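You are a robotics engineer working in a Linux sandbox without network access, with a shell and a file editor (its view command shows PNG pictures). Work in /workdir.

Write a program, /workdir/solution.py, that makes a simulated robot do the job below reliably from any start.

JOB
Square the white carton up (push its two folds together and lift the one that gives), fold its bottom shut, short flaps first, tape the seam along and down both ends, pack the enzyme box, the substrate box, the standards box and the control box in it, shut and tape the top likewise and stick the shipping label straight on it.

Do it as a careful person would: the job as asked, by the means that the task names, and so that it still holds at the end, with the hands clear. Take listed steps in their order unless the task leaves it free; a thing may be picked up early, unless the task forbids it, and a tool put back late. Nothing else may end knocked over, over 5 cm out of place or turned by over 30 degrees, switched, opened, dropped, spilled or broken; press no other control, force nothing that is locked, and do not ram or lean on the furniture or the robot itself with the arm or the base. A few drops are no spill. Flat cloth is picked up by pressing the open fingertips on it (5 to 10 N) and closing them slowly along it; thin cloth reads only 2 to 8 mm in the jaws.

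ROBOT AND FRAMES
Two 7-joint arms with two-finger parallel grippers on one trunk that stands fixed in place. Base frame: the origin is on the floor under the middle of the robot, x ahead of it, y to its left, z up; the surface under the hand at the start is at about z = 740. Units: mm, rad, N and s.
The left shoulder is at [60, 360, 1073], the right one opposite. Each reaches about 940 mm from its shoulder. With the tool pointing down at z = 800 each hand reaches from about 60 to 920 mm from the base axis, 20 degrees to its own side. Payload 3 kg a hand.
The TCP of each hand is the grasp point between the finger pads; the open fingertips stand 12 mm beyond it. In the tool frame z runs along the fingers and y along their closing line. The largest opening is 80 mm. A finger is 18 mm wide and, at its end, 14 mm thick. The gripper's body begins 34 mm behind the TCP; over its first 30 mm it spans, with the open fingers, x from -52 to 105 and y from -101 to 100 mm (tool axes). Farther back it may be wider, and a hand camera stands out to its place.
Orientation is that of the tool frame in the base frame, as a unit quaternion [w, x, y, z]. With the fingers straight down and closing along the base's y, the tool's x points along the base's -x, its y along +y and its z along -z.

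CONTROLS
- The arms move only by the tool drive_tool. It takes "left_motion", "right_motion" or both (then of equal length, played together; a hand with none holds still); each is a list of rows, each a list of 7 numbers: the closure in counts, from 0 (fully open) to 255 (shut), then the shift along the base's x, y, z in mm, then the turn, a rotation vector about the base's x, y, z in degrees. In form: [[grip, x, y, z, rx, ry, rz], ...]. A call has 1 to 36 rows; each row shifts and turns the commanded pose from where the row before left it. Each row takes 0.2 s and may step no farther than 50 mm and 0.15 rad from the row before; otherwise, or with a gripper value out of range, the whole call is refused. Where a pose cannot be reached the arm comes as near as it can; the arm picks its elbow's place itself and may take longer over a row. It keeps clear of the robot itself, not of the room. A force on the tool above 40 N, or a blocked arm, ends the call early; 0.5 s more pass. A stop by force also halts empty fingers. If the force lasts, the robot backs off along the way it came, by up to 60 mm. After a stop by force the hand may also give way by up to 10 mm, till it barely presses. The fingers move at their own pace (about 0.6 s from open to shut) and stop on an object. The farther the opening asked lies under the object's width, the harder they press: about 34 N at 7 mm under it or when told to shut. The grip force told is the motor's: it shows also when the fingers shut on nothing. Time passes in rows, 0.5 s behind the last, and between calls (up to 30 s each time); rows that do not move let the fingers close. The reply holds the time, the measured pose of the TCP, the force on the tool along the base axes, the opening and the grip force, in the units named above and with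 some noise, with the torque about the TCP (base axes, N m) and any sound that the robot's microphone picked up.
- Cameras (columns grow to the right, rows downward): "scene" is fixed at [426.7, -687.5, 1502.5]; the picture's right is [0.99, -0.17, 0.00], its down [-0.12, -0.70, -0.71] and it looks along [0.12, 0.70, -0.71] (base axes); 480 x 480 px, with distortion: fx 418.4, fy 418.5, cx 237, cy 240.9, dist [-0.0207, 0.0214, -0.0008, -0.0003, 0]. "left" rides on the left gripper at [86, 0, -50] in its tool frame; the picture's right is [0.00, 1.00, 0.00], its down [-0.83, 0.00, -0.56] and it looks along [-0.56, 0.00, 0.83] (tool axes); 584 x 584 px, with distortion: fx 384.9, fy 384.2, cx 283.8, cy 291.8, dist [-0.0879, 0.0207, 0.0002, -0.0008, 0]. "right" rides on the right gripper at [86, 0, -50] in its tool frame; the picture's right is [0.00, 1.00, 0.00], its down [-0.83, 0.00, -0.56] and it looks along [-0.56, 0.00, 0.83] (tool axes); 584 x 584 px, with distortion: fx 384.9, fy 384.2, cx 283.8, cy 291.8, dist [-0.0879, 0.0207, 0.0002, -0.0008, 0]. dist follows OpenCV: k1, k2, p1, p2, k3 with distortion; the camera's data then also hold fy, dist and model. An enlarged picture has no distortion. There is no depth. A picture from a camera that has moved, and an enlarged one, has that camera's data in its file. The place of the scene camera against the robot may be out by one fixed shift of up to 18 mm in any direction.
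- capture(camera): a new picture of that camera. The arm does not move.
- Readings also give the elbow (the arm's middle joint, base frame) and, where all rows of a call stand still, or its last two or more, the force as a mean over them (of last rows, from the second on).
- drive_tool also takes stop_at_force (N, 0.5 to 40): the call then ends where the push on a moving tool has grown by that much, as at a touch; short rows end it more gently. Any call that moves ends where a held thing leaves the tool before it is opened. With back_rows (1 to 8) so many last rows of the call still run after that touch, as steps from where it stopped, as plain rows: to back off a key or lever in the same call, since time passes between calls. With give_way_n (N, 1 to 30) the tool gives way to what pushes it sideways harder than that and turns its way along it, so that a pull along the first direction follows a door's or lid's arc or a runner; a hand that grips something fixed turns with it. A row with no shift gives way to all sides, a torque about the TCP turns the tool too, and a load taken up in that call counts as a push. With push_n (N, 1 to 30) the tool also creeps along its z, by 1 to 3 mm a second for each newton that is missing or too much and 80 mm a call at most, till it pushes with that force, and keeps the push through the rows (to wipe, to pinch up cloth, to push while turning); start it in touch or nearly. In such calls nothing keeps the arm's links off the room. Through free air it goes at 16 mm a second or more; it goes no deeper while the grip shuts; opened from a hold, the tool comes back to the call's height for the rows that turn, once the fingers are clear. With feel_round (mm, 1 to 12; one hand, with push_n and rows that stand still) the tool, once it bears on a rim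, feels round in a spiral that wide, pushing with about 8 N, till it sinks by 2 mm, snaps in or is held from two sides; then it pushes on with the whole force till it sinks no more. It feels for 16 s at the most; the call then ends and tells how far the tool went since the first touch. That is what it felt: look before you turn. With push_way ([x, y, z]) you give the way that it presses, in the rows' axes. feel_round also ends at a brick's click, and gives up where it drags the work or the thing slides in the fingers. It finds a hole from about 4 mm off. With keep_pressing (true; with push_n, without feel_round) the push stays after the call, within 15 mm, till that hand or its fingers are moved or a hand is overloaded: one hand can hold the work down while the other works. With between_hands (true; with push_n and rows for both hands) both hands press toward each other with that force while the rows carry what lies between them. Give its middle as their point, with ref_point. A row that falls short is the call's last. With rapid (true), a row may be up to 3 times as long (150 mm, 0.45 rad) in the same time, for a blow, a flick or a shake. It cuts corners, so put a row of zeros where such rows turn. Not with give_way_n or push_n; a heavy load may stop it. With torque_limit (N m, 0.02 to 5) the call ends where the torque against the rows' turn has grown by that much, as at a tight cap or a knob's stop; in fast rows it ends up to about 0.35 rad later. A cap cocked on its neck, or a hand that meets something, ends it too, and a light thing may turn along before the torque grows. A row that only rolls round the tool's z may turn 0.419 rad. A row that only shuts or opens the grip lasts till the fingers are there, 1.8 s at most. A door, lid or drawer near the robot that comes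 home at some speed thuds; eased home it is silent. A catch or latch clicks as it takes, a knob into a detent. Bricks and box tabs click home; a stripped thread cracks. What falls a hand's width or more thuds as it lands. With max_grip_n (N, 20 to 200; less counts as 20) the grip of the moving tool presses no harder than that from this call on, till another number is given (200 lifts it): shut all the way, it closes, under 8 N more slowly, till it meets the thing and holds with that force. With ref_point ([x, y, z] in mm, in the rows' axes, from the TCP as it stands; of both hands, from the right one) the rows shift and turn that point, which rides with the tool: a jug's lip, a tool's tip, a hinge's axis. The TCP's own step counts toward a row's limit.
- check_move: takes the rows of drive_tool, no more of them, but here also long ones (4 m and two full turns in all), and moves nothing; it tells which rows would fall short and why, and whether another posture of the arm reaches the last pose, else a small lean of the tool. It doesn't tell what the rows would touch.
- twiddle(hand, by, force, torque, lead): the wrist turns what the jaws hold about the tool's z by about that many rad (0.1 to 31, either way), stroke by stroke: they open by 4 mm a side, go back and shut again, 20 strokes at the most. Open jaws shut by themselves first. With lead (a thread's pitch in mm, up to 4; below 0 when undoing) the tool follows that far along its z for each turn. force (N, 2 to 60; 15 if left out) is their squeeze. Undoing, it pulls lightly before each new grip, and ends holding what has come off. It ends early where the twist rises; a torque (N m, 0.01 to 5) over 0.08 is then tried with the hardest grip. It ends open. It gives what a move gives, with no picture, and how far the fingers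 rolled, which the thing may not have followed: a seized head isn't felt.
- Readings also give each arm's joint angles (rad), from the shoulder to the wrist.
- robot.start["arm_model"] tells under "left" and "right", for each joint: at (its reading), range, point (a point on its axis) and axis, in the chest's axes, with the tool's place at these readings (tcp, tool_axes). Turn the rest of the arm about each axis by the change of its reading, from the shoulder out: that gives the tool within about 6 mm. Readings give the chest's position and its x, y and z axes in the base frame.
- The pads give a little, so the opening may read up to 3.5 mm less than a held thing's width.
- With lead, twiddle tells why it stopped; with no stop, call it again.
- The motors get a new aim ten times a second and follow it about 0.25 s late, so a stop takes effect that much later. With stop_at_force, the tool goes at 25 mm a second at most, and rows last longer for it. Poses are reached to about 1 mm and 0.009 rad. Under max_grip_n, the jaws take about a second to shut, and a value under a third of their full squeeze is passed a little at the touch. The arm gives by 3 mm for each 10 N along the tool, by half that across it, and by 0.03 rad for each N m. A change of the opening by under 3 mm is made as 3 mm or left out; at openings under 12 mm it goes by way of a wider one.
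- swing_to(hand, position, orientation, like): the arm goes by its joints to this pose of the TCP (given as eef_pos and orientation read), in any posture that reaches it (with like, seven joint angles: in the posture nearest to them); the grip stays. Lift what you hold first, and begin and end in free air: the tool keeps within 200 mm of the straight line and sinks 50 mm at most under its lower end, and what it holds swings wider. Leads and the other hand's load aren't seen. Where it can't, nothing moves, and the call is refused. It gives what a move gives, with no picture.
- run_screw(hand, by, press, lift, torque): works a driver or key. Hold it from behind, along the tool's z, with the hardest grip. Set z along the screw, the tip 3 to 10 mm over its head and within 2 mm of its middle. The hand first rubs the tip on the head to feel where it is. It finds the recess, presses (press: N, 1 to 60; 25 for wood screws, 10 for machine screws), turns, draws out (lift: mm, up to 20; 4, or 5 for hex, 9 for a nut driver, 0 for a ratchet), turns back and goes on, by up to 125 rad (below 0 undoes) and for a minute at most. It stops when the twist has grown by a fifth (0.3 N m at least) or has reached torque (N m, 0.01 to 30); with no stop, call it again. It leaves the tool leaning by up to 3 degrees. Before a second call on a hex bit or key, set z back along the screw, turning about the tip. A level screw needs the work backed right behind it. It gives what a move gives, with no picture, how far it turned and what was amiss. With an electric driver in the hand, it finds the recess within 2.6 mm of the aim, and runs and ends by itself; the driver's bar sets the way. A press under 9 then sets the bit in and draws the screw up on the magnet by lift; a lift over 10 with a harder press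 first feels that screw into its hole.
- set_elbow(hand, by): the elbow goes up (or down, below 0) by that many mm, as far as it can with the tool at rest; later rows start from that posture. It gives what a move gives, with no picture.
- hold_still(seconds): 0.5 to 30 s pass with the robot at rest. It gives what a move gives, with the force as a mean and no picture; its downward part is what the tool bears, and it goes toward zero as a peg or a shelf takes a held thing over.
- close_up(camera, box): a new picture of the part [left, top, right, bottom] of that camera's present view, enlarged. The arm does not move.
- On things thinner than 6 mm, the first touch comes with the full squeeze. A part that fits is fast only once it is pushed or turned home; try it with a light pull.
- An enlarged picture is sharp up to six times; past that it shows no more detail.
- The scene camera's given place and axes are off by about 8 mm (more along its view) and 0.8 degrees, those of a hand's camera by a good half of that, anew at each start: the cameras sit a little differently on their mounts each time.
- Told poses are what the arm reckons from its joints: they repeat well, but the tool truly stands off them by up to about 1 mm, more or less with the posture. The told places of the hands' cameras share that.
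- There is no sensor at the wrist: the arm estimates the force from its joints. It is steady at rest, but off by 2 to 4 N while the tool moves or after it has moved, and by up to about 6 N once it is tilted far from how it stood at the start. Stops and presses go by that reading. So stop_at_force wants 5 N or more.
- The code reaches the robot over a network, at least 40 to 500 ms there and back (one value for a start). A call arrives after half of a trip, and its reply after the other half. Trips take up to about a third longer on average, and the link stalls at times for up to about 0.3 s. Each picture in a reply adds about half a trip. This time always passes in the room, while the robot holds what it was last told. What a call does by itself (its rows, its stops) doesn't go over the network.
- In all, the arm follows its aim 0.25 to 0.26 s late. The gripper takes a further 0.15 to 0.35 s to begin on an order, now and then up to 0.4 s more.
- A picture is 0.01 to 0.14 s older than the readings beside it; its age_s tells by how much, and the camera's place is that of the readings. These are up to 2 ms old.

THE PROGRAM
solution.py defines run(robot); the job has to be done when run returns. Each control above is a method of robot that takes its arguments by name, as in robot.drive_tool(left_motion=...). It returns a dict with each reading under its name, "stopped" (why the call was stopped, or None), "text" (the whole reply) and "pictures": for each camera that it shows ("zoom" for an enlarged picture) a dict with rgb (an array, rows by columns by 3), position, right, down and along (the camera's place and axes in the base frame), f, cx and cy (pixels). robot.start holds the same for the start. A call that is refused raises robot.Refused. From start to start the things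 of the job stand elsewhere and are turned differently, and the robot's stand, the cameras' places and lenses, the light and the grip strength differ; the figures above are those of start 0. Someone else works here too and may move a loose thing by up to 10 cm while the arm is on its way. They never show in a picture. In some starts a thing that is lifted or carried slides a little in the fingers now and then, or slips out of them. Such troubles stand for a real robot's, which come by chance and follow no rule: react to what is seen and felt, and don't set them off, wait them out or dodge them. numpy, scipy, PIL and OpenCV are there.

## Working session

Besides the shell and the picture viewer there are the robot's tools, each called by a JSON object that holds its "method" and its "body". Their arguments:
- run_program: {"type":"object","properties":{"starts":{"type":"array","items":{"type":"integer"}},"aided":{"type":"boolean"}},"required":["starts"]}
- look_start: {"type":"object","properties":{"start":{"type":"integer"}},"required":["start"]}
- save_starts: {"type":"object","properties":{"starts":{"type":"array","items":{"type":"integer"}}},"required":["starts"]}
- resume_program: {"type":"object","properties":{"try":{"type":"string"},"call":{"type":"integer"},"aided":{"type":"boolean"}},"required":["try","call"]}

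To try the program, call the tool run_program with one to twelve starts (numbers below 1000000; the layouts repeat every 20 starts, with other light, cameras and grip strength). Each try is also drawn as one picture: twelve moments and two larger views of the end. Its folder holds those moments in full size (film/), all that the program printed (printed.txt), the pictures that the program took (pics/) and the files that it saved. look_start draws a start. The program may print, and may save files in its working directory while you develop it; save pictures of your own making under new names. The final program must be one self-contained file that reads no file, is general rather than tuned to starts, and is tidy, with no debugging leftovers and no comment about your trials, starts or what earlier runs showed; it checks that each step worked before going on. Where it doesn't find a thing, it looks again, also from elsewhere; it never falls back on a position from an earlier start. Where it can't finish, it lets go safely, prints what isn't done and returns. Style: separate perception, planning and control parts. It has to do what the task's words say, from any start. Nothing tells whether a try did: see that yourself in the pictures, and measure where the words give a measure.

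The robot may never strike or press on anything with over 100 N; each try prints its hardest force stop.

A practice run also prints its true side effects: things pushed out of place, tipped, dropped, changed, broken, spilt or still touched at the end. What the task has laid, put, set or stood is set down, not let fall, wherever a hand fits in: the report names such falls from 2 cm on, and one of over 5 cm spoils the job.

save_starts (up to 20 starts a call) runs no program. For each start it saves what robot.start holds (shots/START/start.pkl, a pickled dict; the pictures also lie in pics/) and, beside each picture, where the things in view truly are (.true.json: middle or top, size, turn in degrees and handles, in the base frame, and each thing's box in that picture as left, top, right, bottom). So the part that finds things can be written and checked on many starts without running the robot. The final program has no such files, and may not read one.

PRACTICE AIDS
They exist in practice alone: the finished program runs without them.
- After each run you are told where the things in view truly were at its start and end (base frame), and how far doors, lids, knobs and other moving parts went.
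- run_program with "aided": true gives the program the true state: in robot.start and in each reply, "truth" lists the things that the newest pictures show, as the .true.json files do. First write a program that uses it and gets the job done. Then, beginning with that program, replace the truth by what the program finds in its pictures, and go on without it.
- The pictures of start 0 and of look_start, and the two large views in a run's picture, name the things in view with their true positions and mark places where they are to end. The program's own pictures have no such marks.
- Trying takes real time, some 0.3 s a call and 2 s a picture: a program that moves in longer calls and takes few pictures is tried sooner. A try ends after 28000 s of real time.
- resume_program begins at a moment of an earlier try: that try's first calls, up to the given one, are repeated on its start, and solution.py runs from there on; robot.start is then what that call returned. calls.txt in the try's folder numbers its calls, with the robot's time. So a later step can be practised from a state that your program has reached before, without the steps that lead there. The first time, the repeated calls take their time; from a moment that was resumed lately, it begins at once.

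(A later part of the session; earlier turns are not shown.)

{"method": "run_program", "body": {"starts": [201,202,203,204,205,206,207,208], "aided": true}}

```text
start 201: the program ran to its end; ended at 635 s after 278 calls; force stops 0; side effects: none; picture: runs/099_start201/film.png
truly, at the start (base frame, mm): white carton middle [468.0, 221.0, 742.0], turned -98.0 degrees; enzyme box middle [671.0, 436.0, 758.0], turned 124.0 degrees; white carton inside top [424.0, 227.0, 828.0], turned -98.0 degrees; substrate box middle [463.0, 581.0, 759.0], turned 0.0 degrees; standards box middle [654.0, 558.0, 757.0], turned 118.0 degrees; control box middle [480.0, 407.0, 756.0], turned 175.0 degrees; shipping label middle [565.0, -347.0, 815.0], turned -78.0 degrees; white carton back top flap middle [538.0, 39.0, 752.0], turned to 0.0 degrees (shut 90.0, open 0.0); white carton back wall middle [445.0, 52.0, 752.0], turned to 178.0 degrees (shut 90.0, open 0.0); white carton front top flap middle [561.0, 208.0, 742.0], turned to 0.0 degrees (shut 90.0, open 0.0); white carton left top flap middle [562.0, 243.0, 749.0], turned to 0.0 degrees (shut 90.0, open 0.0); leaflet middle [820.0, 100.0, 873.0], turned -102.0 degrees; white carton left wall middle [473.0, 255.0, 749.0], turned to 2.0 degrees (shut 90.0, open 0.0); white carton left bottom flap middle [383.0, 268.0, 749.0], turned to 0.0 degrees (shut 90.0, open 0.0); white carton back bottom flap middle [352.0, 65.0, 752.0], turned to 0.0 degrees (shut 90.0, open 0.0); white carton right bottom flap middle [351.0, 30.0, 745.0], turned to -0.0 degrees (shut 90.0, open 0.0)
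truly, at the end (base frame, mm): white carton middle [466.0, 161.0, 876.0], turned 179.0 degrees; enzyme box middle [547.0, 647.0, 758.0], turned 100.0 degrees; white carton inside top [464.0, 74.0, 921.0], turned 179.0 degrees; substrate box middle [465.0, 646.0, 759.0], turned 100.0 degrees; standards box middle [632.0, 648.0, 757.0], turned 100.0 degrees; control box middle [380.0, 647.0, 756.0], turned -80.0 degrees; shipping label middle [565.0, -347.0, 815.0], turned -78.0 degrees; white carton right bottom flap middle [383.0, 74.0, 923.0], turned to 90.4 degrees (shut 90.0, open 0.0); white carton right wall middle [340.0, 76.0, 876.0], turned to 88.0 degrees (shut 90.0, open 0.0); white carton front bottom flap middle [465.0, 117.0, 927.0], turned to 90.3 degrees (shut 90.0, open 0.0); white carton left bottom flap middle [540.0, 74.0, 922.0], turned to 91.0 degrees (shut 90.0, open 0.0); white carton back bottom flap middle [458.0, 30.0, 927.0], turned to 90.3 degrees (shut 90.0, open 0.0); white carton left wall middle [583.0, 71.0, 876.0], turned to 88.0 degrees (shut 90.0, open 0.0); white carton back wall middle [457.0, -13.0, 876.0], turned to 92.0 degrees (shut 90.0, open 0.0); white carton right top flap middle [340.0, 76.0, 787.0], turned to 0.0 degrees (shut 90.0, open 0.0); white carton left top flap middle [583.0, 71.0, 787.0], turned to -0.0 degrees (shut 90.0, open 0.0)
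truly, parts that move: white carton back top flap turns from 90 (shut) to 0 (open) degrees: 0 at the start, -0.2 to 1.6 on the way, 0.5 at the end; white carton back wall turns from 90 (shut) to 0 (open) degrees: 178 at the start, 45.1 to 178 on the way, 92 at the end; white carton front top flap turns from 90 (shut) to 0 (open) degrees: 0 at the start, 0 to 1.2 on the way, 1 at the end; white carton left top flap turns from 90 (shut) to 0 (open) degrees: 0 at the start, 0 to 0 on the way, -0 at the end; white carton left wall turns from 90 (shut) to 0 (open) degrees: 2 at the start, 2 to 134.9 on the way, 88 at the end; white carton left bottom flap turns from 90 (shut) to 0 (open) degrees: 0 at the start, 0 to 152.1 on the way, 91 at the end; white carton back bottom flap turns from 90 (shut) to 0 (open) degrees: 0 at the start, -85.5 to 90.3 on the way, 90.3 at the end; white carton right bottom flap turns from 90 (shut) to 0 (open) degrees: -0 at the start, -0 to 150.4 on the way, 90.4 at the end
AGAIN park 37 row 5 (left hand): the held thing left the tool
AGAIN short1 142 swing_to was refused: it found no way there
  roller_offset 204 [  5 -10] s0.85 90

start 202: the program ran to its end; ended at 700 s after 327 calls; force stops 0; side effects: none; picture: runs/099_start202/film.png
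truly, at the start (base frame, mm): white carton middle [671.0, 225.0, 742.0], turned -87.0 degrees; enzyme box middle [654.0, 442.0, 758.0], turned 118.0 degrees; white carton inside top [626.0, 222.0, 828.0], turned -87.0 degrees; substrate box middle [657.0, 589.0, 759.0], turned 10.0 degrees; standards box middle [510.0, 508.0, 757.0], turned -178.0 degrees; control box middle [778.0, 455.0, 756.0], turned -38.0 degrees; shipping label middle [662.0, -315.0, 815.0], turned -112.0 degrees; white carton back bottom flap middle [587.0, 50.0, 752.0], turned to 0.0 degrees (shut 90.0, open 0.0); white carton left bottom flap middle [579.0, 255.0, 749.0], turned to 0.0 degrees (shut 90.0, open 0.0); white carton right bottom flap middle [592.0, 15.0, 745.0], turned to -0.0 degrees (shut 90.0, open 0.0); white carton front bottom flap middle [577.0, 220.0, 742.0], turned to 0.0 degrees (shut 90.0, open 0.0); white carton left wall middle [669.0, 260.0, 749.0], turned to 2.0 degrees (shut 90.0, open 0.0); white carton back wall middle [680.0, 55.0, 752.0], turned to 178.0 degrees (shut 90.0, open 0.0); blue tape gun middle [643.0, -131.0, 769.0], turned -3.0 degrees
truly, at the end (base frame, mm): white carton middle [599.0, 182.0, 876.0], turned 179.0 degrees; enzyme box middle [587.0, 646.0, 758.0], turned 100.0 degrees; white carton inside top [598.0, 95.0, 921.0], turned 179.0 degrees; substrate box middle [671.0, 647.0, 759.0], turned 100.0 degrees; standards box middle [502.0, 647.0, 757.0], turned -80.0 degrees; control box middle [755.0, 644.0, 756.0], turned 100.0 degrees; shipping label middle [662.0, -315.0, 815.0], turned -112.0 degrees; white carton right bottom flap middle [517.0, 95.0, 923.0], turned to 90.5 degrees (shut 90.0, open 0.0); white carton right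 wall middle [474.0, 97.0, 876.0], turned to 88.5 degrees (shut 90.0, open 0.0); white carton front bottom flap middle [599.0, 138.0, 927.0], turned to 90.3 degrees (shut 90.0, open 0.0); white carton left bottom flap middle [674.0, 95.0, 922.0], turned to 91.3 degrees (shut 90.0, open 0.0); white carton back bottom flap middle [593.0, 51.0, 927.0], turned to 90.3 degrees (shut 90.0, open 0.0); white carton left wall middle [718.0, 93.0, 876.0], turned to 88.5 degrees (shut 90.0, open 0.0); white carton back wall middle [592.0, 8.0, 876.0], turned to 91.5 degrees (shut 90.0, open 0.0); white carton right top flap middle [474.0, 97.0, 787.0], turned to 0.0 degrees (shut 90.0, open 0.0); white carton left top flap middle [718.0, 93.0, 787.0], turned to -0.0 degrees (shut 90.0, open 0.0)
truly, parts that move: white carton back bottom flap turns from 90 (shut) to 0 (open) degrees: 0 at the start, -86.1 to 90.3 on the way, 90.3 at the end; white carton left bottom flap turns from 90 (shut) to 0 (open) degrees: 0 at the start, 0 to 152.6 on the way, 91.3 at the end; white carton right bottom flap turns from 90 (shut) to 0 (open) degrees: -0 at the start, -0 to 150.3 on the way, 90.5 at the end; white carton front bottom flap turns from 90 (shut) to 0 (open) degrees: 0 at the start, -85.8 to 90.3 on the way, 90.3 at the end; white carton left wall turns from 90 (shut) to 0 (open) degrees: 2 at the start, 2 to 135 on the way, 88.5 at the end; white carton back wall turns from 90 (shut) to 0 (open) degrees: 178 at the start, 45 to 178 on the way, 91.5 at the end; white carton left top flap turns from 90 (shut) to 0 (open) degrees: 0 at the start, 0 to 0 on the way, -0 at the end; white carton front top flap turns from 90 (shut) to 0 (open) degrees: 0 at the start, 0 to 1.1 on the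 way, 0.7 at the end
AGAIN park 46 row 5 (left hand): the held thing left the tool
AGAIN park 64 row 11 (left hand): the held thing left the tool
AGAIN short1 158 row 2 (left hand): the arm was blocked (arm near the other arm)
AGAIN short1 175 the left hand fell 8 mm short.
AGAIN short1 191 row 3 (right hand): the arm was blocked
  roller_offset 262 [ 3 -9] s0.86 90

start 203: the program ran to its end; ended at 577 s after 236 calls; force stops 0; side effects: none; picture: runs/099_start203/film.png
truly, at the start (base frame, mm): white carton middle [470.0, 62.0, 742.0], turned -87.0 degrees; enzyme box middle [389.0, 265.0, 758.0], turned 73.0 degrees; white carton inside top [426.0, 60.0, 828.0], turned -87.0 degrees; substrate box middle [482.0, 383.0, 759.0], turned -27.0 degrees; standards box middle [707.0, 86.0, 757.0], turned 11.0 degrees; control box middle [572.0, 250.0, 756.0], turned -13.0 degrees; shipping label middle [405.0, -495.0, 815.0], turned -89.0 degrees; white carton back wall middle [478.0, -107.0, 752.0], turned to 178.0 degrees (shut 90.0, open 0.0); white carton back top flap middle [572.0, -103.0, 752.0], turned to 0.0 degrees (shut 90.0, open 0.0); white carton right wall middle [480.0, -143.0, 745.0], turned to 2.0 degrees (shut 90.0, open 0.0); white carton back bottom flap middle [385.0, -112.0, 752.0], turned to 0.0 degrees (shut 90.0, open 0.0); blue tape gun middle [567.0, -292.0, 769.0], turned 1.0 degrees; white carton right bottom flap middle [390.0, -147.0, 745.0], turned to -0.0 degrees (shut 90.0, open 0.0); white carton left top flap middle [559.0, 102.0, 749.0], turned to 0.0 degrees (shut 90.0, open 0.0); white carton front top flap middle [564.0, 67.0, 742.0], turned to 0.0 degrees (shut 90.0, open 0.0); white carton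 left wall middle [469.0, 97.0, 749.0], turned to 2.0 degrees (shut 90.0, open 0.0)
truly, at the end (base frame, mm): white carton middle [523.0, 144.0, 876.0], turned -179.0 degrees; enzyme box middle [379.0, 495.0, 758.0], turned 100.0 degrees; white carton inside top [524.0, 57.0, 921.0], turned -179.0 degrees; substrate box middle [463.0, 496.0, 759.0], turned 100.0 degrees; standards box middle [633.0, 496.0, 757.0], turned 100.0 degrees; control box middle [547.0, 497.0, 756.0], turned 100.0 degrees; shipping label middle [405.0, -495.0, 815.0], turned -89.0 degrees; white carton right bottom flap middle [442.0, 55.0, 923.0], turned to 90.4 degrees (shut 90.0, open 0.0); white carton left bottom flap middle [600.0, 60.0, 921.0], turned to 92.3 degrees (shut 90.0, open 0.0); white carton right wall middle [399.0, 56.0, 876.0], turned to 87.7 degrees (shut 90.0, open 0.0); white carton front bottom flap middle [524.0, 101.0, 927.0], turned to 90.3 degrees (shut 90.0, open 0.0); white carton back bottom flap middle [518.0, 14.0, 927.0], turned to 90.3 degrees (shut 90.0, open 0.0); white carton left wall middle [643.0, 59.0, 876.0], turned to 87.7 degrees (shut 90.0, open 0.0); white carton back wall middle [519.0, -30.0, 876.0], turned to 92.3 degrees (shut 90.0, open 0.0); white carton right top flap middle [399.0, 56.0, 787.0], turned to 0.0 degrees (shut 90.0, open 0.0); white carton left top flap middle [643.0, 59.0, 787.0], turned to -0.0 degrees (shut 90.0, open 0.0)
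truly, parts that move: white carton back wall turns from 90 (shut) to 0 (open) degrees: 178 at the start, 45 to 178 on the way, 92.3 at the end; white carton back top flap turns from 90 (shut) to 0 (open) degrees: 0 at the start, -0.2 to 0.8 on the way, 0.6 at the end; white carton right wall turns from 90 (shut) to 0 (open) degrees: 2 at the start, 2 to 135 on the way, 87.7 at the end; white carton back bottom flap turns from 90 (shut) to 0 (open) degrees: 0 at the start, -86.5 to 90.3 on the way, 90.3 at the end; white carton right bottom flap turns from 90 (shut) to 0 (open) degrees: -0 at the start, -0 to 150 on the way, 90.4 at the end; white carton left top flap turns from 90 (shut) to 0 (open) degrees: 0 at the start, 0 to 0 on the way, -0 at the end; white carton front top flap turns from 90 (shut) to 0 (open) degrees: 0 at the start, 0 to 1.4 on the way, 0.9 at the end; white carton left wall turns from 90 (shut) to 0 (open) degrees: 2 at the start, 2 to 135 on the way, 87.7 at the end
  roller_offset 165 [  7 -10] s0.86 90

start 204: the program ran to its end; ended at 727 s after 332 calls; force stops 0; side effects: none; picture: runs/099_start204/film.png
truly, at the start (base frame, mm): white carton middle [498.0, 67.0, 742.0], turned -58.0 degrees; enzyme box middle [524.0, 280.0, 758.0], turned -177.0 degrees; white carton inside top [460.0, 43.0, 828.0], turned -58.0 degrees; substrate box middle [614.0, 419.0, 759.0], turned -13.0 degrees; standards box middle [633.0, 258.0, 757.0], turned -44.0 degrees; control box middle [717.0, 142.0, 756.0], turned -50.0 degrees; shipping label middle [686.0, -484.0, 815.0], turned -112.0 degrees; white carton back bottom flap middle [508.0, -127.0, 752.0], turned to 0.0 degrees (shut 90.0, open 0.0); white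 carton back wall middle [588.0, -78.0, 752.0], turned to 178.0 degrees (shut 90.0, open 0.0); white carton right bottom flap middle [530.0, -155.0, 745.0], turned to -0.0 degrees (shut 90.0, open 0.0); white carton front bottom flap middle [418.0, 17.0, 742.0], turned to 0.0 degrees (shut 90.0, open 0.0); white carton left bottom flap middle [403.0, 49.0, 749.0], turned to 0.0 degrees (shut 90.0, open 0.0); white carton left wall middle [480.0, 97.0, 749.0], turned to 2.0 degrees (shut 90.0, open 0.0); white carton back top flap middle [667.0, -28.0, 752.0], turned to 0.0 degrees (shut 90.0, open 0.0); blue tape gun middle [590.0, -286.0, 769.0], turned 7.0 degrees; white carton front top flap middle [578.0, 116.0, 742.0], turned to 0.0 degrees (shut 90.0, open 0.0)
truly, at the end (base frame, mm): white carton middle [523.0, 151.0, 876.0], turned 180.0 degrees; enzyme box middle [487.0, 495.0, 758.0], turned -80.0 degrees; white carton inside top [522.0, 64.0, 921.0], turned 180.0 degrees; substrate box middle [654.0, 494.0, 759.0], turned 100.0 degrees; standards box middle [570.0, 494.0, 757.0], turned 100.0 degrees; control box middle [402.0, 495.0, 756.0], turned 100.0 degrees; shipping label middle [686.0, -484.0, 815.0], turned -112.0 degrees; white carton front bottom flap middle [522.0, 108.0, 927.0], turned to 90.3 degrees (shut 90.0, open 0.0); blue tape gun middle [599.0, -292.0, 769.0], turned 6.0 degrees; label feeder middle [711.0, -493.0, 777.0], turned -112.0 degrees; white carton right bottom flap middle [440.0, 63.0, 923.0], turned to 90.2 degrees (shut 90.0, open 0.0); white carton front top flap middle [523.0, 152.0, 783.0], turned to -0.9 degrees (shut 90.0, open 0.0); white carton left bottom flap middle [598.0, 65.0, 922.0], turned to 91.4 degrees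 (shut 90.0, open 0.0); white carton right wall middle [397.0, 65.0, 876.0], turned to 87.7 degrees (shut 90.0, open 0.0); white carton back bottom flap middle [515.0, 20.0, 927.0], turned to 90.2 degrees (shut 90.0, open 0.0); white carton left wall middle [641.0, 63.0, 876.0], turned to 87.7 degrees (shut 90.0, open 0.0)
truly, parts that move: white carton back bottom flap turns from 90 (shut) to 0 (open) degrees: 0 at the start, -85.8 to 90.3 on the way, 90.2 at the end; white carton back wall turns from 90 (shut) to 0 (open) degrees: 178 at the start, 45 to 178 on the way, 92.3 at the end; white carton right bottom flap turns from 90 (shut) to 0 (open) degrees: -0 at the start, -0 to 150.4 on the way, 90.2 at the end; white carton front bottom flap turns from 90 (shut) to 0 (open) degrees: 0 at the start, -85.9 to 90.3 on the way, 90.3 at the end; white carton left bottom flap turns from 90 (shut) to 0 (open) degrees: 0 at the start, 0 to 152.9 on the way, 91.4 at the end; white carton left wall turns from 90 (shut) to 0 (open) degrees: 2 at the start, 2 to 135 on the way, 87.7 at the end; white carton back top flap turns from 90 (shut) to 0 (open) degrees: 0 at the start, -4.1 to 8.3 on the way, 0.8 at the end; white carton front top flap turns from 90 (shut) to 0 (open) degrees: 0 at the start, -0.9 to 1.8 on the way, -0.9 at the end
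  roller_offset 167 [  3 -10] s0.84 90
AGAIN tape1 215 row 15 (right hand): the held thing left the tool
  off 225 tape1 find_carton {'left': -14.2}

start 205: the program ran to its end; ended at 1500 s after 737 calls; force stops 0; side effects: kit carton back bottom is still touched; kit carton front bottom is still touched; tape gun is still touched; picture: runs/099_start205/film.png
truly, at the start (base frame, mm): white carton middle [469.0, 129.0, 742.0], turned -109.0 degrees; enzyme box middle [680.0, 248.0, 758.0], turned -166.0 degrees; white carton inside top [427.0, 143.0, 828.0], turned -109.0 degrees; substrate box middle [379.0, 399.0, 759.0], turned -33.0 degrees; standards box middle [643.0, -21.0, 757.0], turned 25.0 degrees; control box middle [550.0, 324.0, 756.0], turned 160.0 degrees; shipping label middle [451.0, -493.0, 815.0], turned -65.0 degrees; white carton back top flap middle [502.0, -62.0, 752.0], turned to 0.0 degrees (shut 90.0, open 0.0); white carton right top flap middle [487.0, -94.0, 745.0], turned to -0.0 degrees (shut 90.0, open 0.0); white carton left bottom flap middle [395.0, 191.0, 749.0], turned to 0.0 degrees (shut 90.0, open 0.0); white carton left wall middle [480.0, 162.0, 749.0], turned to 2.0 degrees (shut 90.0, open 0.0); white carton back wall middle [414.0, -32.0, 752.0], turned to 178.0 degrees (shut 90.0, open 0.0); white carton right wall middle [402.0, -65.0, 745.0], turned to 2.0 degrees (shut 90.0, open 0.0); blue tape gun middle [436.0, -294.0, 769.0], turned 8.0 degrees; white carton front bottom flap middle [380.0, 159.0, 742.0], turned to 0.0 degrees (shut 90.0, open 0.0); white carton left top flap middle [565.0, 133.0, 749.0], turned to 0.0 degrees (shut 90.0, open 0.0)
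truly, at the end (base frame, mm): white carton middle [505.0, 135.0, 876.0], turned -179.0 degrees; enzyme box middle [632.0, 496.0, 758.0], turned -80.0 degrees; white carton inside top [507.0, 48.0, 921.0], turned -179.0 degrees; substrate box middle [381.0, 496.0, 759.0], turned 100.0 degrees; control box middle [548.0, 495.0, 756.0], turned -80.0 degrees; shipping label middle [451.0, -493.0, 815.0], turned -65.0 degrees; white carton right bottom flap middle [428.0, 46.0, 922.0], turned to 91.0 degrees (shut 90.0, open 0.0); blue tape gun middle [702.0, 52.0, 1037.0], turned -174.0 degrees; white carton right wall middle [384.0, 46.0, 876.0], turned to 89.5 degrees (shut 90.0, open 0.0); white carton back bottom flap middle [506.0, 4.0, 927.0], turned to 90.3 degrees (shut 90.0, open 0.0); white carton front bottom flap middle [506.0, 92.0, 927.0], turned to 90.3 degrees (shut 90.0, open 0.0); white carton back wall middle [507.0, -39.0, 876.0], turned to 90.5 degrees (shut 90.0, open 0.0); white carton left bottom flap middle [585.0, 49.0, 922.0], turned to 91.7 degrees (shut 90.0, open 0.0); white carton right top flap middle [384.0, 46.0, 786.0], turned to 0.0 degrees (shut 90.0, open 0.0); white carton back top flap middle [507.0, -38.0, 783.0], turned to 1.4 degrees (shut 90.0, open 0.0); white carton left wall middle [628.0, 50.0, 876.0], turned to 89.5 degrees (shut 90.0, open 0.0)
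truly, parts that move: white carton back top flap turns from 90 (shut) to 0 (open) degrees: 0 at the start, -0.4 to 3.1 on the way, 1.4 at the end; white carton right top flap turns from 90 (shut) to 0 (open) degrees: -0 at the start, -0 to -0 on the way, 0 at the end; white carton left bottom flap turns from 90 (shut) to 0 (open) degrees: 0 at the start, 0 to 153.6 on the way, 91.7 at the end; white carton left wall turns from 90 (shut) to 0 (open) degrees: 2 at the start, 2 to 135 on the way, 89.5 at the end; white carton back wall turns from 90 (shut) to 0 (open) degrees: 178 at the start, 45 to 178 on the way, 90.5 at the end; white carton right wall turns from 90 (shut) to 0 (open) degrees: 2 at the start, 2 to 135 on the way, 89.5 at the end; white carton front bottom flap turns from 90 (shut) to 0 (open) degrees: 0 at the start, -86.2 to 90.5 on the way, 90.3 at the end; white carton left top flap turns from 90 (shut) to 0 (open) degrees: 0 at the start, 0 to 0 on the way, -0 at the end
  off 146 tape1 find_carton {'x': -4.6}
  roller_offset 167 [ -5 -10] s0.94 89
AGAIN tape1 214 the roller doesn't meet the carton.
  off 232 tape1 find_carton {'left': -14.3}
  tape_cover 235 [1.0, 1.0, 0.0]
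  roller_offset 272 [-1 19] s0.64 89
AGAIN tape1 292 the roller doesn't meet the carton.
  off 308 tape1 find_carton {'left': -14.3}
  tape_cover 311 [1.0, 1.0, 0.0]
  roller_offset 345 [-3 18] s0.60 89
AGAIN tape1 365 the roller doesn't meet the carton.
  off 382 tape1 find_carton {'left': -14.2}
  tape_cover 385 [1.0, 1.0, 0.0]
  roller_offset 420 [-1 18] s0.63 89
AGAIN tape1 440 the roller doesn't meet the carton.
  off 456 tape1 find_carton {'left': -14.2}
  tape_cover 459 [1.0, 1.0, 0.0]
  roller_offset 492 [-1 17] s0.59 90
AGAIN tape1 512 the roller doesn't meet the carton.
  off 529 tape1 find_carton {'left': -14.1}
  tape_cover 532 [1.0, 1.0, 0.0]
  roller_offset 568 [-3 18] s0.61 89
AGAIN tape1 588 the roller doesn't meet the carton.
  off 604 tape1 find_carton {'left': -14.0}
  tape_cover 607 [1.0, 1.0, 0.0]
  roller_offset 643 [-1 17] s0.62 89
AGAIN tape1 663 the roller doesn't meet the carton.
  off 680 tape1 find_carton {'left': -14.2}
  tape_cover 683 [1.0, 1.0, 0.0]
  roller_offset 716 [-1 16] s0.61 89
AGAIN tape1 736 the roller doesn't meet the carton.
FAILED tape1

start 206: the program ran to its end; ended at 562 s after 269 calls; force stops 0; side effects: none; picture: runs/099_start206/film.png
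truly, at the start (base frame, mm): white carton middle [500.0, 198.0, 742.0], turned -77.0 degrees; enzyme box middle [595.0, 534.0, 758.0], turned 47.0 degrees; white carton inside top [456.0, 188.0, 828.0], turned -77.0 degrees; substrate box middle [492.0, 524.0, 759.0], turned -122.0 degrees; standards box middle [395.0, 387.0, 757.0], turned 135.0 degrees; control box middle [741.0, 443.0, 756.0], turned -145.0 degrees; shipping label middle [635.0, -341.0, 815.0], turned -66.0 degrees; white carton back top flap middle [630.0, 54.0, 752.0], turned to 0.0 degrees (shut 90.0, open 0.0); white carton back wall middle [539.0, 33.0, 752.0], turned to 178.0 degrees (shut 90.0, open 0.0); white carton back bottom flap middle [448.0, 11.0, 752.0], turned to 0.0 degrees (shut 90.0, open 0.0); blue tape gun middle [540.0, -142.0, 769.0], turned -6.0 degrees; white carton front top flap middle [591.0, 220.0, 742.0], turned to 0.0 degrees (shut 90.0, open 0.0); leaflet middle [863.0, 109.0, 873.0], turned -100.0 degrees; white carton left top flap middle [579.0, 253.0, 749.0], turned to 0.0 degrees (shut 90.0, open 0.0); white carton left wall middle [492.0, 232.0, 749.0], turned to 2.0 degrees (shut 90.0, open 0.0); white carton front bottom flap middle [409.0, 176.0, 742.0], turned to 0.0 degrees (shut 90.0, open 0.0)
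truly, at the end (base frame, mm): white carton middle [500.0, 173.0, 876.0], turned 180.0 degrees; enzyme box middle [632.0, 649.0, 758.0], turned 100.0 degrees; white carton inside top [500.0, 86.0, 921.0], turned 180.0 degrees; substrate box middle [464.0, 649.0, 759.0], turned -80.0 degrees; standards box middle [381.0, 646.0, 757.0], turned -80.0 degrees; control box middle [549.0, 648.0, 756.0], turned -80.0 degrees; shipping label middle [635.0, -341.0, 815.0], turned -66.0 degrees; white carton right bottom flap middle [418.0, 84.0, 923.0], turned to 90.1 degrees (shut 90.0, open 0.0); white carton left bottom flap middle [575.0, 87.0, 922.0], turned to 91.1 degrees (shut 90.0, open 0.0); white carton right wall middle [375.0, 86.0, 876.0], turned to 87.8 degrees (shut 90.0, open 0.0); white carton front bottom flap middle [500.0, 129.0, 927.0], turned to 90.3 degrees (shut 90.0, open 0.0); white carton back bottom flap middle [493.0, 42.0, 927.0], turned to 90.2 degrees (shut 90.0, open 0.0); white carton left wall middle [618.0, 86.0, 876.0], turned to 87.8 degrees (shut 90.0, open 0.0); white carton back wall middle [493.0, -1.0, 876.0], turned to 92.2 degrees (shut 90.0, open 0.0); white carton right top flap middle [375.0, 86.0, 787.0], turned to 0.0 degrees (shut 90.0, open 0.0); white carton left top flap middle [618.0, 86.0, 787.0], turned to -0.0 degrees (shut 90.0, open 0.0)
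truly, parts that move: white carton back top flap turns from 90 (shut) to 0 (open) degrees: 0 at the start, -0.2 to 1.6 on the way, 0.6 at the end; white carton back wall turns from 90 (shut) to 0 (open) degrees: 178 at the start, 45 to 178 on the way, 92.2 at the end; white carton back bottom flap turns from 90 (shut) to 0 (open) degrees: 0 at the start, -85.8 to 90.3 on the way, 90.2 at the end; white carton front top flap turns from 90 (shut) to 0 (open) degrees: 0 at the start, 0 to 1.4 on the way, 0.9 at the end; white carton left top flap turns from 90 (shut) to 0 (open) degrees: 0 at the start, 0 to 0 on the way, -0 at the end; white carton left wall turns from 90 (shut) to 0 (open) degrees: 2 at the start, 2 to 135 on the way, 87.8 at the end; white carton front bottom flap turns from 90 (shut) to 0 (open) degrees: 0 at the start, -86.4 to 90.3 on the way, 90.3 at the end; white carton left bottom flap turns from 90 (shut) to 0 (open) degrees: 0 at the start, 0 to 152.3 on the way, 91.1 at the end
AGAIN park 66 the standards box isn't in the fingers.
  roller_offset 197 [  3 -10] s0.86 90

start 207: the program ran to its end; ended at 735 s after 335 calls; force stops 0; side effects: none; picture: runs/099_start207/film.png
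truly, at the start (base frame, mm): white carton middle [389.0, 288.0, 742.0], turned -55.0 degrees; enzyme box middle [615.0, 343.0, 758.0], turned 159.0 degrees; white carton inside top [352.0, 263.0, 828.0], turned -55.0 degrees; substrate box middle [471.0, 537.0, 759.0], turned -115.0 degrees; standards box middle [368.0, 502.0, 757.0], turned -23.0 degrees; control box middle [667.0, 467.0, 756.0], turned -80.0 degrees; leaflet middle [809.0, 53.0, 873.0], turned -91.0 degrees; white carton right top flap middle [581.0, 173.0, 745.0], turned to -0.0 degrees (shut 90.0, open 0.0); white carton right wall middle [507.0, 121.0, 745.0], turned to 2.0 degrees (shut 90.0, open 0.0); white carton back top flap middle [563.0, 204.0, 752.0], turned to 0.0 degrees (shut 90.0, open 0.0); white carton back wall middle [487.0, 150.0, 752.0], turned to 178.0 degrees (shut 90.0, open 0.0); white carton left top flap middle [442.0, 369.0, 749.0], turned to 0.0 degrees (shut 90.0, open 0.0); white carton back bottom flap middle [410.0, 95.0, 752.0], turned to 0.0 degrees (shut 90.0, open 0.0); blue tape gun middle [482.0, -205.0, 769.0], turned 6.0 degrees; white carton front top flap middle [465.0, 342.0, 742.0], turned to 0.0 degrees (shut 90.0, open 0.0); white carton left wall middle [369.0, 317.0, 749.0], turned to 2.0 degrees (shut 90.0, open 0.0)
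truly, at the end (base frame, mm): white carton middle [484.0, 144.0, 876.0], turned -177.0 degrees; enzyme box middle [550.0, 594.0, 758.0], turned -80.0 degrees; white carton inside top [487.0, 57.0, 921.0], turned -177.0 degrees; substrate box middle [465.0, 597.0, 759.0], turned -81.0 degrees; standards box middle [382.0, 595.0, 757.0], turned 100.0 degrees; control box middle [633.0, 597.0, 756.0], turned -78.0 degrees; shipping label middle [435.0, -408.0, 815.0], turned -112.0 degrees; white carton right bottom flap middle [406.0, 52.0, 923.0], turned to 90.7 degrees (shut 90.0, open 0.0); white carton left bottom flap middle [563.0, 62.0, 923.0], turned to 90.5 degrees (shut 90.0, open 0.0); white carton right wall middle [363.0, 52.0, 876.0], turned to 88.0 degrees (shut 90.0, open 0.0); white carton front bottom flap middle [486.0, 101.0, 927.0], turned to 90.3 degrees (shut 90.0, open 0.0); white carton back bottom flap middle [483.0, 13.0, 927.0], turned to 90.3 degrees (shut 90.0, open 0.0); white carton left wall middle [606.0, 62.0, 876.0], turned to 88.0 degrees (shut 90.0, open 0.0); white carton back wall middle [485.0, -30.0, 876.0], turned to 92.0 degrees (shut 90.0, open 0.0); white carton right top flap middle [363.0, 52.0, 787.0], turned to 0.0 degrees (shut 90.0, open 0.0); leaflet middle [809.0, 53.0, 873.0], turned -91.0 degrees
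truly, parts that move: white carton right top flap turns from 90 (shut) to 0 (open) degrees: -0 at the start, -0 to -0 on the way, 0 at the end; white carton right wall turns from 90 (shut) to 0 (open) degrees: 2 at the start, 2 to 135 on the way, 88 at the end; white carton back top flap turns from 90 (shut) to 0 (open) degrees: 0 at the start, -0.7 to 1.6 on the way, 0.7 at the end; white carton back wall turns from 90 (shut) to 0 (open) degrees: 178 at the start, 45 to 178 on the way, 92 at the end; white carton left top flap turns from 90 (shut) to 0 (open) degrees: 0 at the start, 0 to 0 on the way, -0 at the end; white carton back bottom flap turns from 90 (shut) to 0 (open) degrees: 0 at the start, -85.8 to 90.3 on the way, 90.3 at the end; white carton front top flap turns from 90 (shut) to 0 (open) degrees: 0 at the start, -0.1 to 1.1 on the way, 0.7 at the end; white carton left wall turns from 90 (shut) to 0 (open) degrees: 2 at the start, 2 to 135 on the way, 88 at the end
  roller_offset 178 [  4 -11] s0.86 90
AGAIN tape1 228 the roller doesn't meet the carton.
  off 247 tape1 find_carton {'left': -13.6}
  tape_cover 250 [1.0, 1.0, 0.27]
  roller_offset 283 [ 0 20] s0.69 90

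start 208: the program ran to its end; ended at 617 s after 266 calls; force stops 0; side effects: none; picture: runs/099_start208/film.png
truly, at the start (base frame, mm): white carton middle [549.0, 169.0, 742.0], turned -88.0 degrees; enzyme box middle [541.0, 351.0, 758.0], turned 47.0 degrees; white carton inside top [504.0, 167.0, 828.0], turned -88.0 degrees; substrate box middle [496.0, 455.0, 759.0], turned 40.0 degrees; standards box middle [762.0, 314.0, 757.0], turned 15.0 degrees; control box middle [636.0, 380.0, 756.0], turned -39.0 degrees; shipping label middle [669.0, -355.0, 815.0], turned -88.0 degrees; white carton back bottom flap middle [462.0, -5.0, 752.0], turned to 0.0 degrees (shut 90.0, open 0.0); white carton right bottom flap middle [467.0, -40.0, 745.0], turned to -0.0 degrees (shut 90.0, open 0.0); white carton back wall middle [555.0, -1.0, 752.0], turned to 178.0 degrees (shut 90.0, open 0.0); white carton right wall middle [557.0, -36.0, 745.0], turned to 2.0 degrees (shut 90.0, open 0.0); white carton back top flap middle [649.0, 3.0, 752.0], turned to 0.0 degrees (shut 90.0, open 0.0); blue tape gun middle [612.0, -184.0, 769.0], turned -6.0 degrees; white carton front bottom flap middle [455.0, 165.0, 742.0], turned to 0.0 degrees (shut 90.0, open 0.0); white carton left bottom flap middle [457.0, 200.0, 749.0], turned to 0.0 degrees (shut 90.0, open 0.0); white carton left wall middle [547.0, 204.0, 749.0], turned to 2.0 degrees (shut 90.0, open 0.0)
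truly, at the end (base frame, mm): white carton middle [548.0, 149.0, 876.0], turned -179.0 degrees; enzyme box middle [454.0, 595.0, 758.0], turned 100.0 degrees; white carton inside top [549.0, 62.0, 921.0], turned -179.0 degrees; substrate box middle [539.0, 595.0, 759.0], turned 100.0 degrees; standards box middle [707.0, 594.0, 757.0], turned 100.0 degrees; control box middle [623.0, 594.0, 756.0], turned 100.0 degrees; shipping label middle [669.0, -355.0, 815.0], turned -88.0 degrees; white carton right bottom flap middle [467.0, 60.0, 923.0], turned to 90.3 degrees (shut 90.0, open 0.0); white carton left bottom flap middle [624.0, 65.0, 923.0], turned to 90.5 degrees (shut 90.0, open 0.0); white carton right wall middle [424.0, 61.0, 876.0], turned to 87.8 degrees (shut 90.0, open 0.0); white carton front bottom flap middle [549.0, 106.0, 927.0], turned to 90.3 degrees (shut 90.0, open 0.0); white carton back bottom flap middle [543.0, 19.0, 927.0], turned to 90.2 degrees (shut 90.0, open 0.0); white carton left wall middle [668.0, 63.0, 876.0], turned to 87.8 degrees (shut 90.0, open 0.0); white carton back wall middle [544.0, -25.0, 876.0], turned to 92.2 degrees (shut 90.0, open 0.0); white carton right top flap middle [424.0, 61.0, 787.0], turned to 0.0 degrees (shut 90.0, open 0.0); white carton left top flap middle [668.0, 63.0, 787.0], turned to -0.0 degrees (shut 90.0, open 0.0)
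truly, parts that move: white carton back bottom flap turns from 90 (shut) to 0 (open) degrees: 0 at the start, -86.1 to 90.3 on the way, 90.2 at the end; white carton right bottom flap turns from 90 (shut) to 0 (open) degrees: -0 at the start, -0 to 151.1 on the way, 90.3 at the end; white carton back wall turns from 90 (shut) to 0 (open) degrees: 178 at the start, 45 to 178 on the way, 92.2 at the end; white carton right wall turns from 90 (shut) to 0 (open) degrees: 2 at the start, 2 to 135 on the way, 87.8 at the end; white carton back top flap turns from 90 (shut) to 0 (open) degrees: 0 at the start, 0 to 1.6 on the way, 0.8 at the end; white carton front bottom flap turns from 90 (shut) to 0 (open) degrees: 0 at the start, -85.4 to 90.3 on the way, 90.3 at the end; white carton left bottom flap turns from 90 (shut) to 0 (open) degrees: 0 at the start, 0 to 151.6 on the way, 90.5 at the end; white carton left wall turns from 90 (shut) to 0 (open) degrees: 2 at the start, 2 to 135 on the way, 87.8 at the end
AGAIN park 36 the control box isn't in the fingers.
AGAIN park 63 row 6 (left hand): the held thing left the tool
  roller_offset 204 [-4 -8] s0.94 89
```

```bash
cd /workdir; for s in 201 202 203 204 205 206 207 208; do echo == $s; grep -E "roller_offset|true|top [0-9-]|wall -|cut|slid| up " runs/099_start$s/log.txt | sed -E 's/ l\[.*r\[/ r[/; s/q[-0-9.,]+//' | head -16 | cut -c1-110 | tr -s ' ' | paste -sd'|' ; done
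```

```text
== 201
 roller_offset 198 [-1 1] s0.93 90| true [ 49.3 1.2 141.2] [940.0, 1248.0] 952.8 slip [0. 0.] grip 34.6| 200 up -43.0 0 r[8 1 0]w22.1 rip1| 201 up -25 1 r[ 5 1 -2]w22.3 rip1| 202 up -6 2 r[ 5 1 -4]w22.6 rip1| roller_offset 204 [ 5 -10] s0.85 90| true [ 50.3 1.4 140.2] [938.0, 1246.0] 951.8 slip [-1. 1.] grip 35.3| 220 top 1 r[0 3 8]w21.8 rip1| 248 wall -122 r[-6 2 3]w21.8 rip1| 252 cut 41 r[-3 2 0]w21.8 rip1| 259 slid 0 r[2 2 3]w21.8 
== 202
 roller_offset 254 [-2 4] s0.91 89| true [ 49. 0.5 142.2] [941.0, 1249.0] 952.8 slip [0. 0.] grip 29.5| roller_offset 256 [-1 -1] s0.93 90| true [ 49. 0.5 137.2] [936.0, 1243.0] 952.8 slip [-2. 4.] grip 30.3| 258 up -43.0 0 r[ 3 -1 -3]w22.0 rip1| 259 up -25 1 r[ 5 1 -4]w22.5 rip1| 260 up -6 2 r[ 5 -2 -3]w22.8 rip1| roller_offset 262 [ 3 -9] s0.86 90| true [ 50. -0.3 138.2] [937.0, 1244.0] 951.8 slip [-3. 3.] grip 30.2| 276 top 3 r[-1 -3 5]w22.0 rip1| 299 wall -127 r[-7 -1 -2]w22.0 rip1| 303 cut 41 r[-6 -1 -3]w22.0 | 310 slid 0 r[-1 -2 -1]w22.0 
== 203
 roller_offset 159 [-2 0] s0.94 90| true [ 50.9 1. 141.2] [940.0, 1247.0] 952.8 slip [0. 0.] grip 27.9| 161 up -43.0 0 r[ 7 0 -8]w22.4 rip1| 162 up -25 1 r[ 6 1 -9]w22.8 rip1| 163 up -6 2 r[ 6 0 -10]w22.8 rip1| roller_offset 165 [ 7 -10] s0.86 90| true [ 49.9 0.2 141.2] [939.0, 1246.0] 951.8 slip [-2. 0.] grip 28.0| 183 top -1 r[3 0 0]w22.0 rip1| 208 wall -125 r[-6 0 -7]w22.0 rip1| 212 cut 41 r[-4 0 -8]w22.0 | 219 slid 0 r[ 2 0 -8]w22.0 
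== 204
 roller_offset 161 [-1 2] s0.93 90| true [ 48.7 1.2 142.2] [941.0, 1248.0] 952.8 slip [0. 0.] grip 28.9| 163 up -43.0 0 r[ 6 4 -2]w22.0 rip1| 164 up -25 1 r[ 5 3 -1]w22.4 rip1| 165 up -6 2 r[ 4 4 -3]w22.8 rip1| roller_offset 167 [ 3 -10] s0.84 90| true [ 50.7 0.3 139.2] [937.0, 1244.0] 951.8 slip [-1. 2.] grip 29.0| 182 top 2 r[3 2 6]w22.0 rip1| 206 wall -126 r[-7 4 -1]w22.0 rip1| 210 cut 41 r[-5 4 -2]w22.0 
== 205
 roller_offset 158 [6 1] s0.94 92| true [ 49.6 2.3 141.2] [939.0, 1249.0] 952.8 slip [0. 0.] grip 20.7| roller_offset 160 [-1 0] s0.94 90| true [ 50.6 0.3 140.2] [939.0, 1247.0] 952.8 slip [6. 1.] grip 20.5| 163 up -43.0 4 r[ 2 -2 -6]w24.5 rip1| 164 up -25 5 r[ 2 -1 -8]w24.8 rip1| 165 up -6 6 r[ 1 0 -8]w25.1 rip1| roller_offset 167 [ -5 -10] s0.94 89| true [ 50.6 0.4 136.2] [934.0, 1242.0] 951.8 slip [5. 1.] grip 20.8| 182 top 2 r[-1 0 4]w22.0 rip1| 221 slid 0 r[-2 -1 1]w22.0 | roller_offset 265 [3 0] s0.93 91| true [ 49.6 0.3 141.2] [939.0, 1248.0] 952.8 slip [0. 0.] grip 21.5| 268 up -43.0 4 r[ 3 -1 -7]w23.9 rip1| 269 up -25 5 r[ 3 0 -9]w24.2 rip1| 270 up -6 6 r[ 1 0 -8]w24.5 rip1
== 206
 roller_offset 189 [-4 1] s0.94 89| true [ 49.7 -0.9 141.2] [940.0, 1248.0] 952.8 slip [0. 0.] grip 39.6| roller_offset 191 [-1 -1] s0.92 91| true [ 49.6 0.1 140.2] [938.0, 1247.0] 952.8 slip [-4. 1.] grip 39.9| 193 up -43.0 0 r[ 8 1 -5]w22.2 rip1| 194 up -25 1 r[ 7 -1 -8]w22.2 rip1| 195 up -6 2 r[ 6 0 -8]w22.6 rip1| roller_offset 197 [ 3 -10] s0.86 90| true [ 49.6 0.8 140.2] [939.0, 1246.0] 951.8 slip [-5. 0.] grip 39.8| 215 top -1 r[1 1 3]w21.8 rip1| 241 wall -124 r[-7 -1 -6]w21.8 rip1| 245 cut 41 r[-6 0 -7]w21.8 rip1| 252 slid 0 r[ 0 -1 -5]w21.8 
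== 207
 roller_offset 172 [-1 0] s0.93 90| true [ 49.6 1.9 141.2] [940.0, 1248.0] 952.8 slip [0. 0.] grip 42.2| 174 up -43.0 0 r[14 5 4]w22.4 rip1| 175 up -25 1 r[13 5 2]w22.4 rip1| 176 up -6 2 r[14 5 2]w22.7 rip1| roller_offset 178 [ 4 -11] s0.86 90| true [ 50.6 0.5 140.2] [938.0, 1245.0] 951.8 slip [-1. 0.] grip 41.8| 196 top -1 r[ 8 5 14]w21.9 rip1| 235 slid 0 r[7 5 4]w21.9 | roller_offset 277 [-2 -1] s0.93 90| true [ 49.9 0.1 140.2] [940.0, 1247.0] 952.8 slip [0. 0.] grip 42.3| 279 up -43.0 0 r[14 6 3]w22.1 rip1| 280 up -25 1 r[12 5 1]w22.4 rip1| 281 up -6 2 r[12 5 3]w22.7 rip1| roller_offset 283 [ 0 20] s0.69 90| true [ 49.8 -0.1 140.2] [938.0, 1245.0] 951.8 slip [-2. -1.] grip 42.2
== 208
 roller_offset 197 [0 3] s0.93 90| true [ 49.2 1.4 142.2] [941.0, 1248.0] 952.8 slip [0. 0.] grip 19.9| 200 up -43.0 4 r[-2 1 -3]w24.4 rip1| 201 up -25 5 r[ 0 2 -3]w24.8 rip1| 202 up -6 6 r[-1 0 -2]w24.8 rip1| roller_offset 204 [-4 -8] s0.94 89| true [ 49.2 1.4 135.2] [933.0, 1241.0] 951.8 slip [0. 3.] grip 19.6| 214 top 7 r[-4 -1 8]w21.8 rip1| 238 wall -126 r[-9 0 -2]w22.1 rip1| 242 cut 41 r[-9 -2 -1]w22.4 | 249 slid 2 r[-7 3 0]w21.8 
```

```bash
cd /workdir; sed -n '/^short1/,/^long1/p' runs/099_start201/log.txt | cut -c1-200; sed -n '/^short1/,/^long1/p' runs/099_start202/log.txt | cut -c1-200
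```

```text
short1 141 343.6
  swing 143 left [0.3, 0.2, -0.1, 1.8, -0.1, 1.2, -1.3]
AGAIN short1 142 swing_to was refused: it found no way there
  142  l[-2  0  0]w79.9q0.3,0.2,-0.1,1.8,-0.1,1.2,-1.3 r[ 1 -2 -1]w79.9q-0.0,-0.4,1.1,2.2,0.3,1.3,-0.7 
  151 carton  460.7 70.4 -0.3 187.0 -42.1 -42.4 1.4 -0.2 -1.4  s0.75  
  swing 153 left [0.6, 0.2, -0.4, 1.8, -0.1, 1.2, -1.3]
  swing 154 right [-0.2, -0.5, 1.2, 2.2, 0.4, 1.3, -0.8]
  155 ready l[-1  0  0]w79.9q-0.4,0.7,1.2,1.5,-0.7,1.5,-0.7 r[-1 -2  0]w79.9q1.3,-0.1,-0.2,2.2,-0.1,1.2,-0.4 
  158 short l[-6  1 -1]w79.9q-0.4,0.8,1.1,1.9,-0.9,1.1,-0.5 r[ 4 -2  0]w79.9q1.2,0.2,-0.2,2.3,-0.0,0.8,-0.5 
  swing 165 left [-1.8, 0.9, 2.2, 2.5, -0.5, 1.2, -0.7]
  165 carton  461.1 70.8 -1.1 187.0 -42.0 -43.7 89.1 90.9 -1.6  s0.75  
long1 166 408.3
short1 153 332.0
  swing 155 left [0.5, 0.7, -0.6, 1.1, 0.2, 1.4, -1.6]
  swing 156 right [0.3, 0.2, 0.7, 1.9, -0.2, 1.3, -0.5]
  157 ready l[-1  1  0]w79.8q0.3,1.1,0.4,0.4,-0.5,1.7,-1.1 r[-1  0 -1]w80.0q2.1,0.4,-1.3,1.9,0.3,1.2,-0.8 
  STOP 158 stopped in row 2 (left hand): the arm was blocked (arm near the other arm); the commanded  [ 787.  102. 1057.] [ 402.   93. 1057.]
AGAIN short1 158 row 2 (left hand): the arm was blocked (arm near the other arm)
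  158  l[0 1 0]w79.8q0.3,1.1,0.4,0.5,-0.5,1.7,-1.1 r[-1  0 -1]w80.0q2.0,0.3,-1.2,1.9,0.2,1.2,-0.8 
  short 161 left 56 [0.28, 1.08, 0.42, 0.42, -0.5, 1.73, -1.15]
  short 162 right 24 [2.02, 0.27, -1.16, 1.84, 0.16, 1.3, -0.75]
  short 163 left 15 [0.27, 1.06, 0.41, 0.46, -0.48, 1.71, -1.14]
  swing 165 right [1.1, -0.8, -1.0, 2.4, -0.7, 1.3, 0.4]
  169 carton  596.3 97.3 -0.4 187.0 -42.0 -41.8 -1.2 -0.2 -0.7  s0.71  
  swing 171 left [0.0, 0.7, 0.2, 1.1, -0.2, 1.4, -1.4]
  swing 172 right [0.4, 0.1, 0.5, 1.9, -0.2, 1.3, -0.5]
  short 173 left 9 [0.2, 1.1, 0.66, 0.43, -0.71, 1.75, -1.13]
  short 175 left 8 [0.2, 1.07, 0.61, 0.49, -0.66, 1.72, -1.12]
AGAIN short1 175 the left hand fell 8 mm short.
  175  l[-1  2  0]w79.8q0.2,1.1,0.6,0.5,-0.7,1.7,-1.1 r[0 1 0]w80.0q2.1,0.4,-1.3,1.9,0.3,1.2,-0.8 
  short 178 left 53 [0.22, 1.08, 0.6, 0.44, -0.65, 1.75, -1.14]
  short 179 right 18 [2.1, 0.32, -1.28, 1.82, 0.23, 1.34, -0.81]
  short 180 left 11 [0.22, 1.07, 0.59, 0.45, -0.64, 1.74, -1.14]
  swing 182 right [2.1, 0.5, -2.4, 2.4, 0.4, 1.1, -0.5]
  186 carton  595.9 97.3 -0.4 187.0 -42.0 -41.9 -1.2 0.2 -1.0  s0.72  
  swing 188 left [-0.1, 0.7, 0.4, 1.1, -0.4, 1.4, -1.3]
  swing 189 right [0.4, 0.1, 0.5, 1.9, -0.2, 1.3, -0.5]
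  190 ready l[-1  1  0]w79.8q0.3,1.1,0.4,0.4,-0.5,1.7,-1.1 r[-1  0  0]w80.0q2.1,0.4,-1.3,1.9,0.3,1.2,-0.8 
  STOP 191 stopped in row 3 (right hand): the arm was blocked; the commanded pose is now the measured [ 789.  105. 1043.] [ 402.   92. 1045.]
AGAIN short1 191 row 3 (right hand): the arm was blocked
  191  l[0 0 1]w79.8q0.2,1.1,0.4,0.5,-0.5,1.7,-1.1 r[ 0 -1  0]w80.0q2.0,0.3,-1.2,1.9,0.2,1.2,-0.8 
  short 194 left 58 [0.26, 1.07, 0.42, 0.48, -0.49, 1.69, -1.14]
  short 195 right 16 [2.02, 0.28, -1.16, 1.84, 0.17, 1.3, -0.76]
  short 196 left 35 [0.26, 1.08, 0.42, 0.47, -0.49, 1.69, -1.14]
  swing 198 right [1.1, -0.8, -1.0, 2.4, -0.7, 1.3, 0.4]
  202 carton  596.1 97.1 -0.4 187.0 -42.0 -41.8 -1.1 -0.3 -0.8  s0.71  
  swing 204 left [0.0, 0.7, 0.2, 1.1, -0.3, 1.4, -1.4]
  swing 205 right [0.4, 0.1, 0.5, 1.9, -0.1, 1.3, -0.5]
  short 206 left 7 [0.19, 1.08, 0.66, 0.48, -0.7, 1.73, -1.12]
  short 208 left 6 [0.2, 1.09, 0.65, 0.45, -0.69, 1.74, -1.12]
  208 ready l[1 0 1]w79.8q0.2,1.1,0.6,0.5,-0.7,1.7,-1.1 r[-2 -2 -1]w80.0q2.1,0.4,-1.3,1.9,0.3,1.2,-0.8 
  211 short l[-4  1  0]w80.0q-0.4,1.4,1.5,1.3,-1.5,1.7,-0.7 r[4 0 0]w80.0q1.7,0.7,-1.0,1.9,0.5,1.0,-1.0 
  swing 218 left [-1.3, 1.4, 2.1, 2.2, -1.1, 1.6, -0.3]
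  swing 219 right [2.9, -1.0, -1.8, 1.0, -0.7, 1.7, -1.5]
  219 carton  597.2 97.3 -1.3 187.0 -41.8 -41.6 90.1 91.6 -1.3  s0.74  
long1 220 481.9
```

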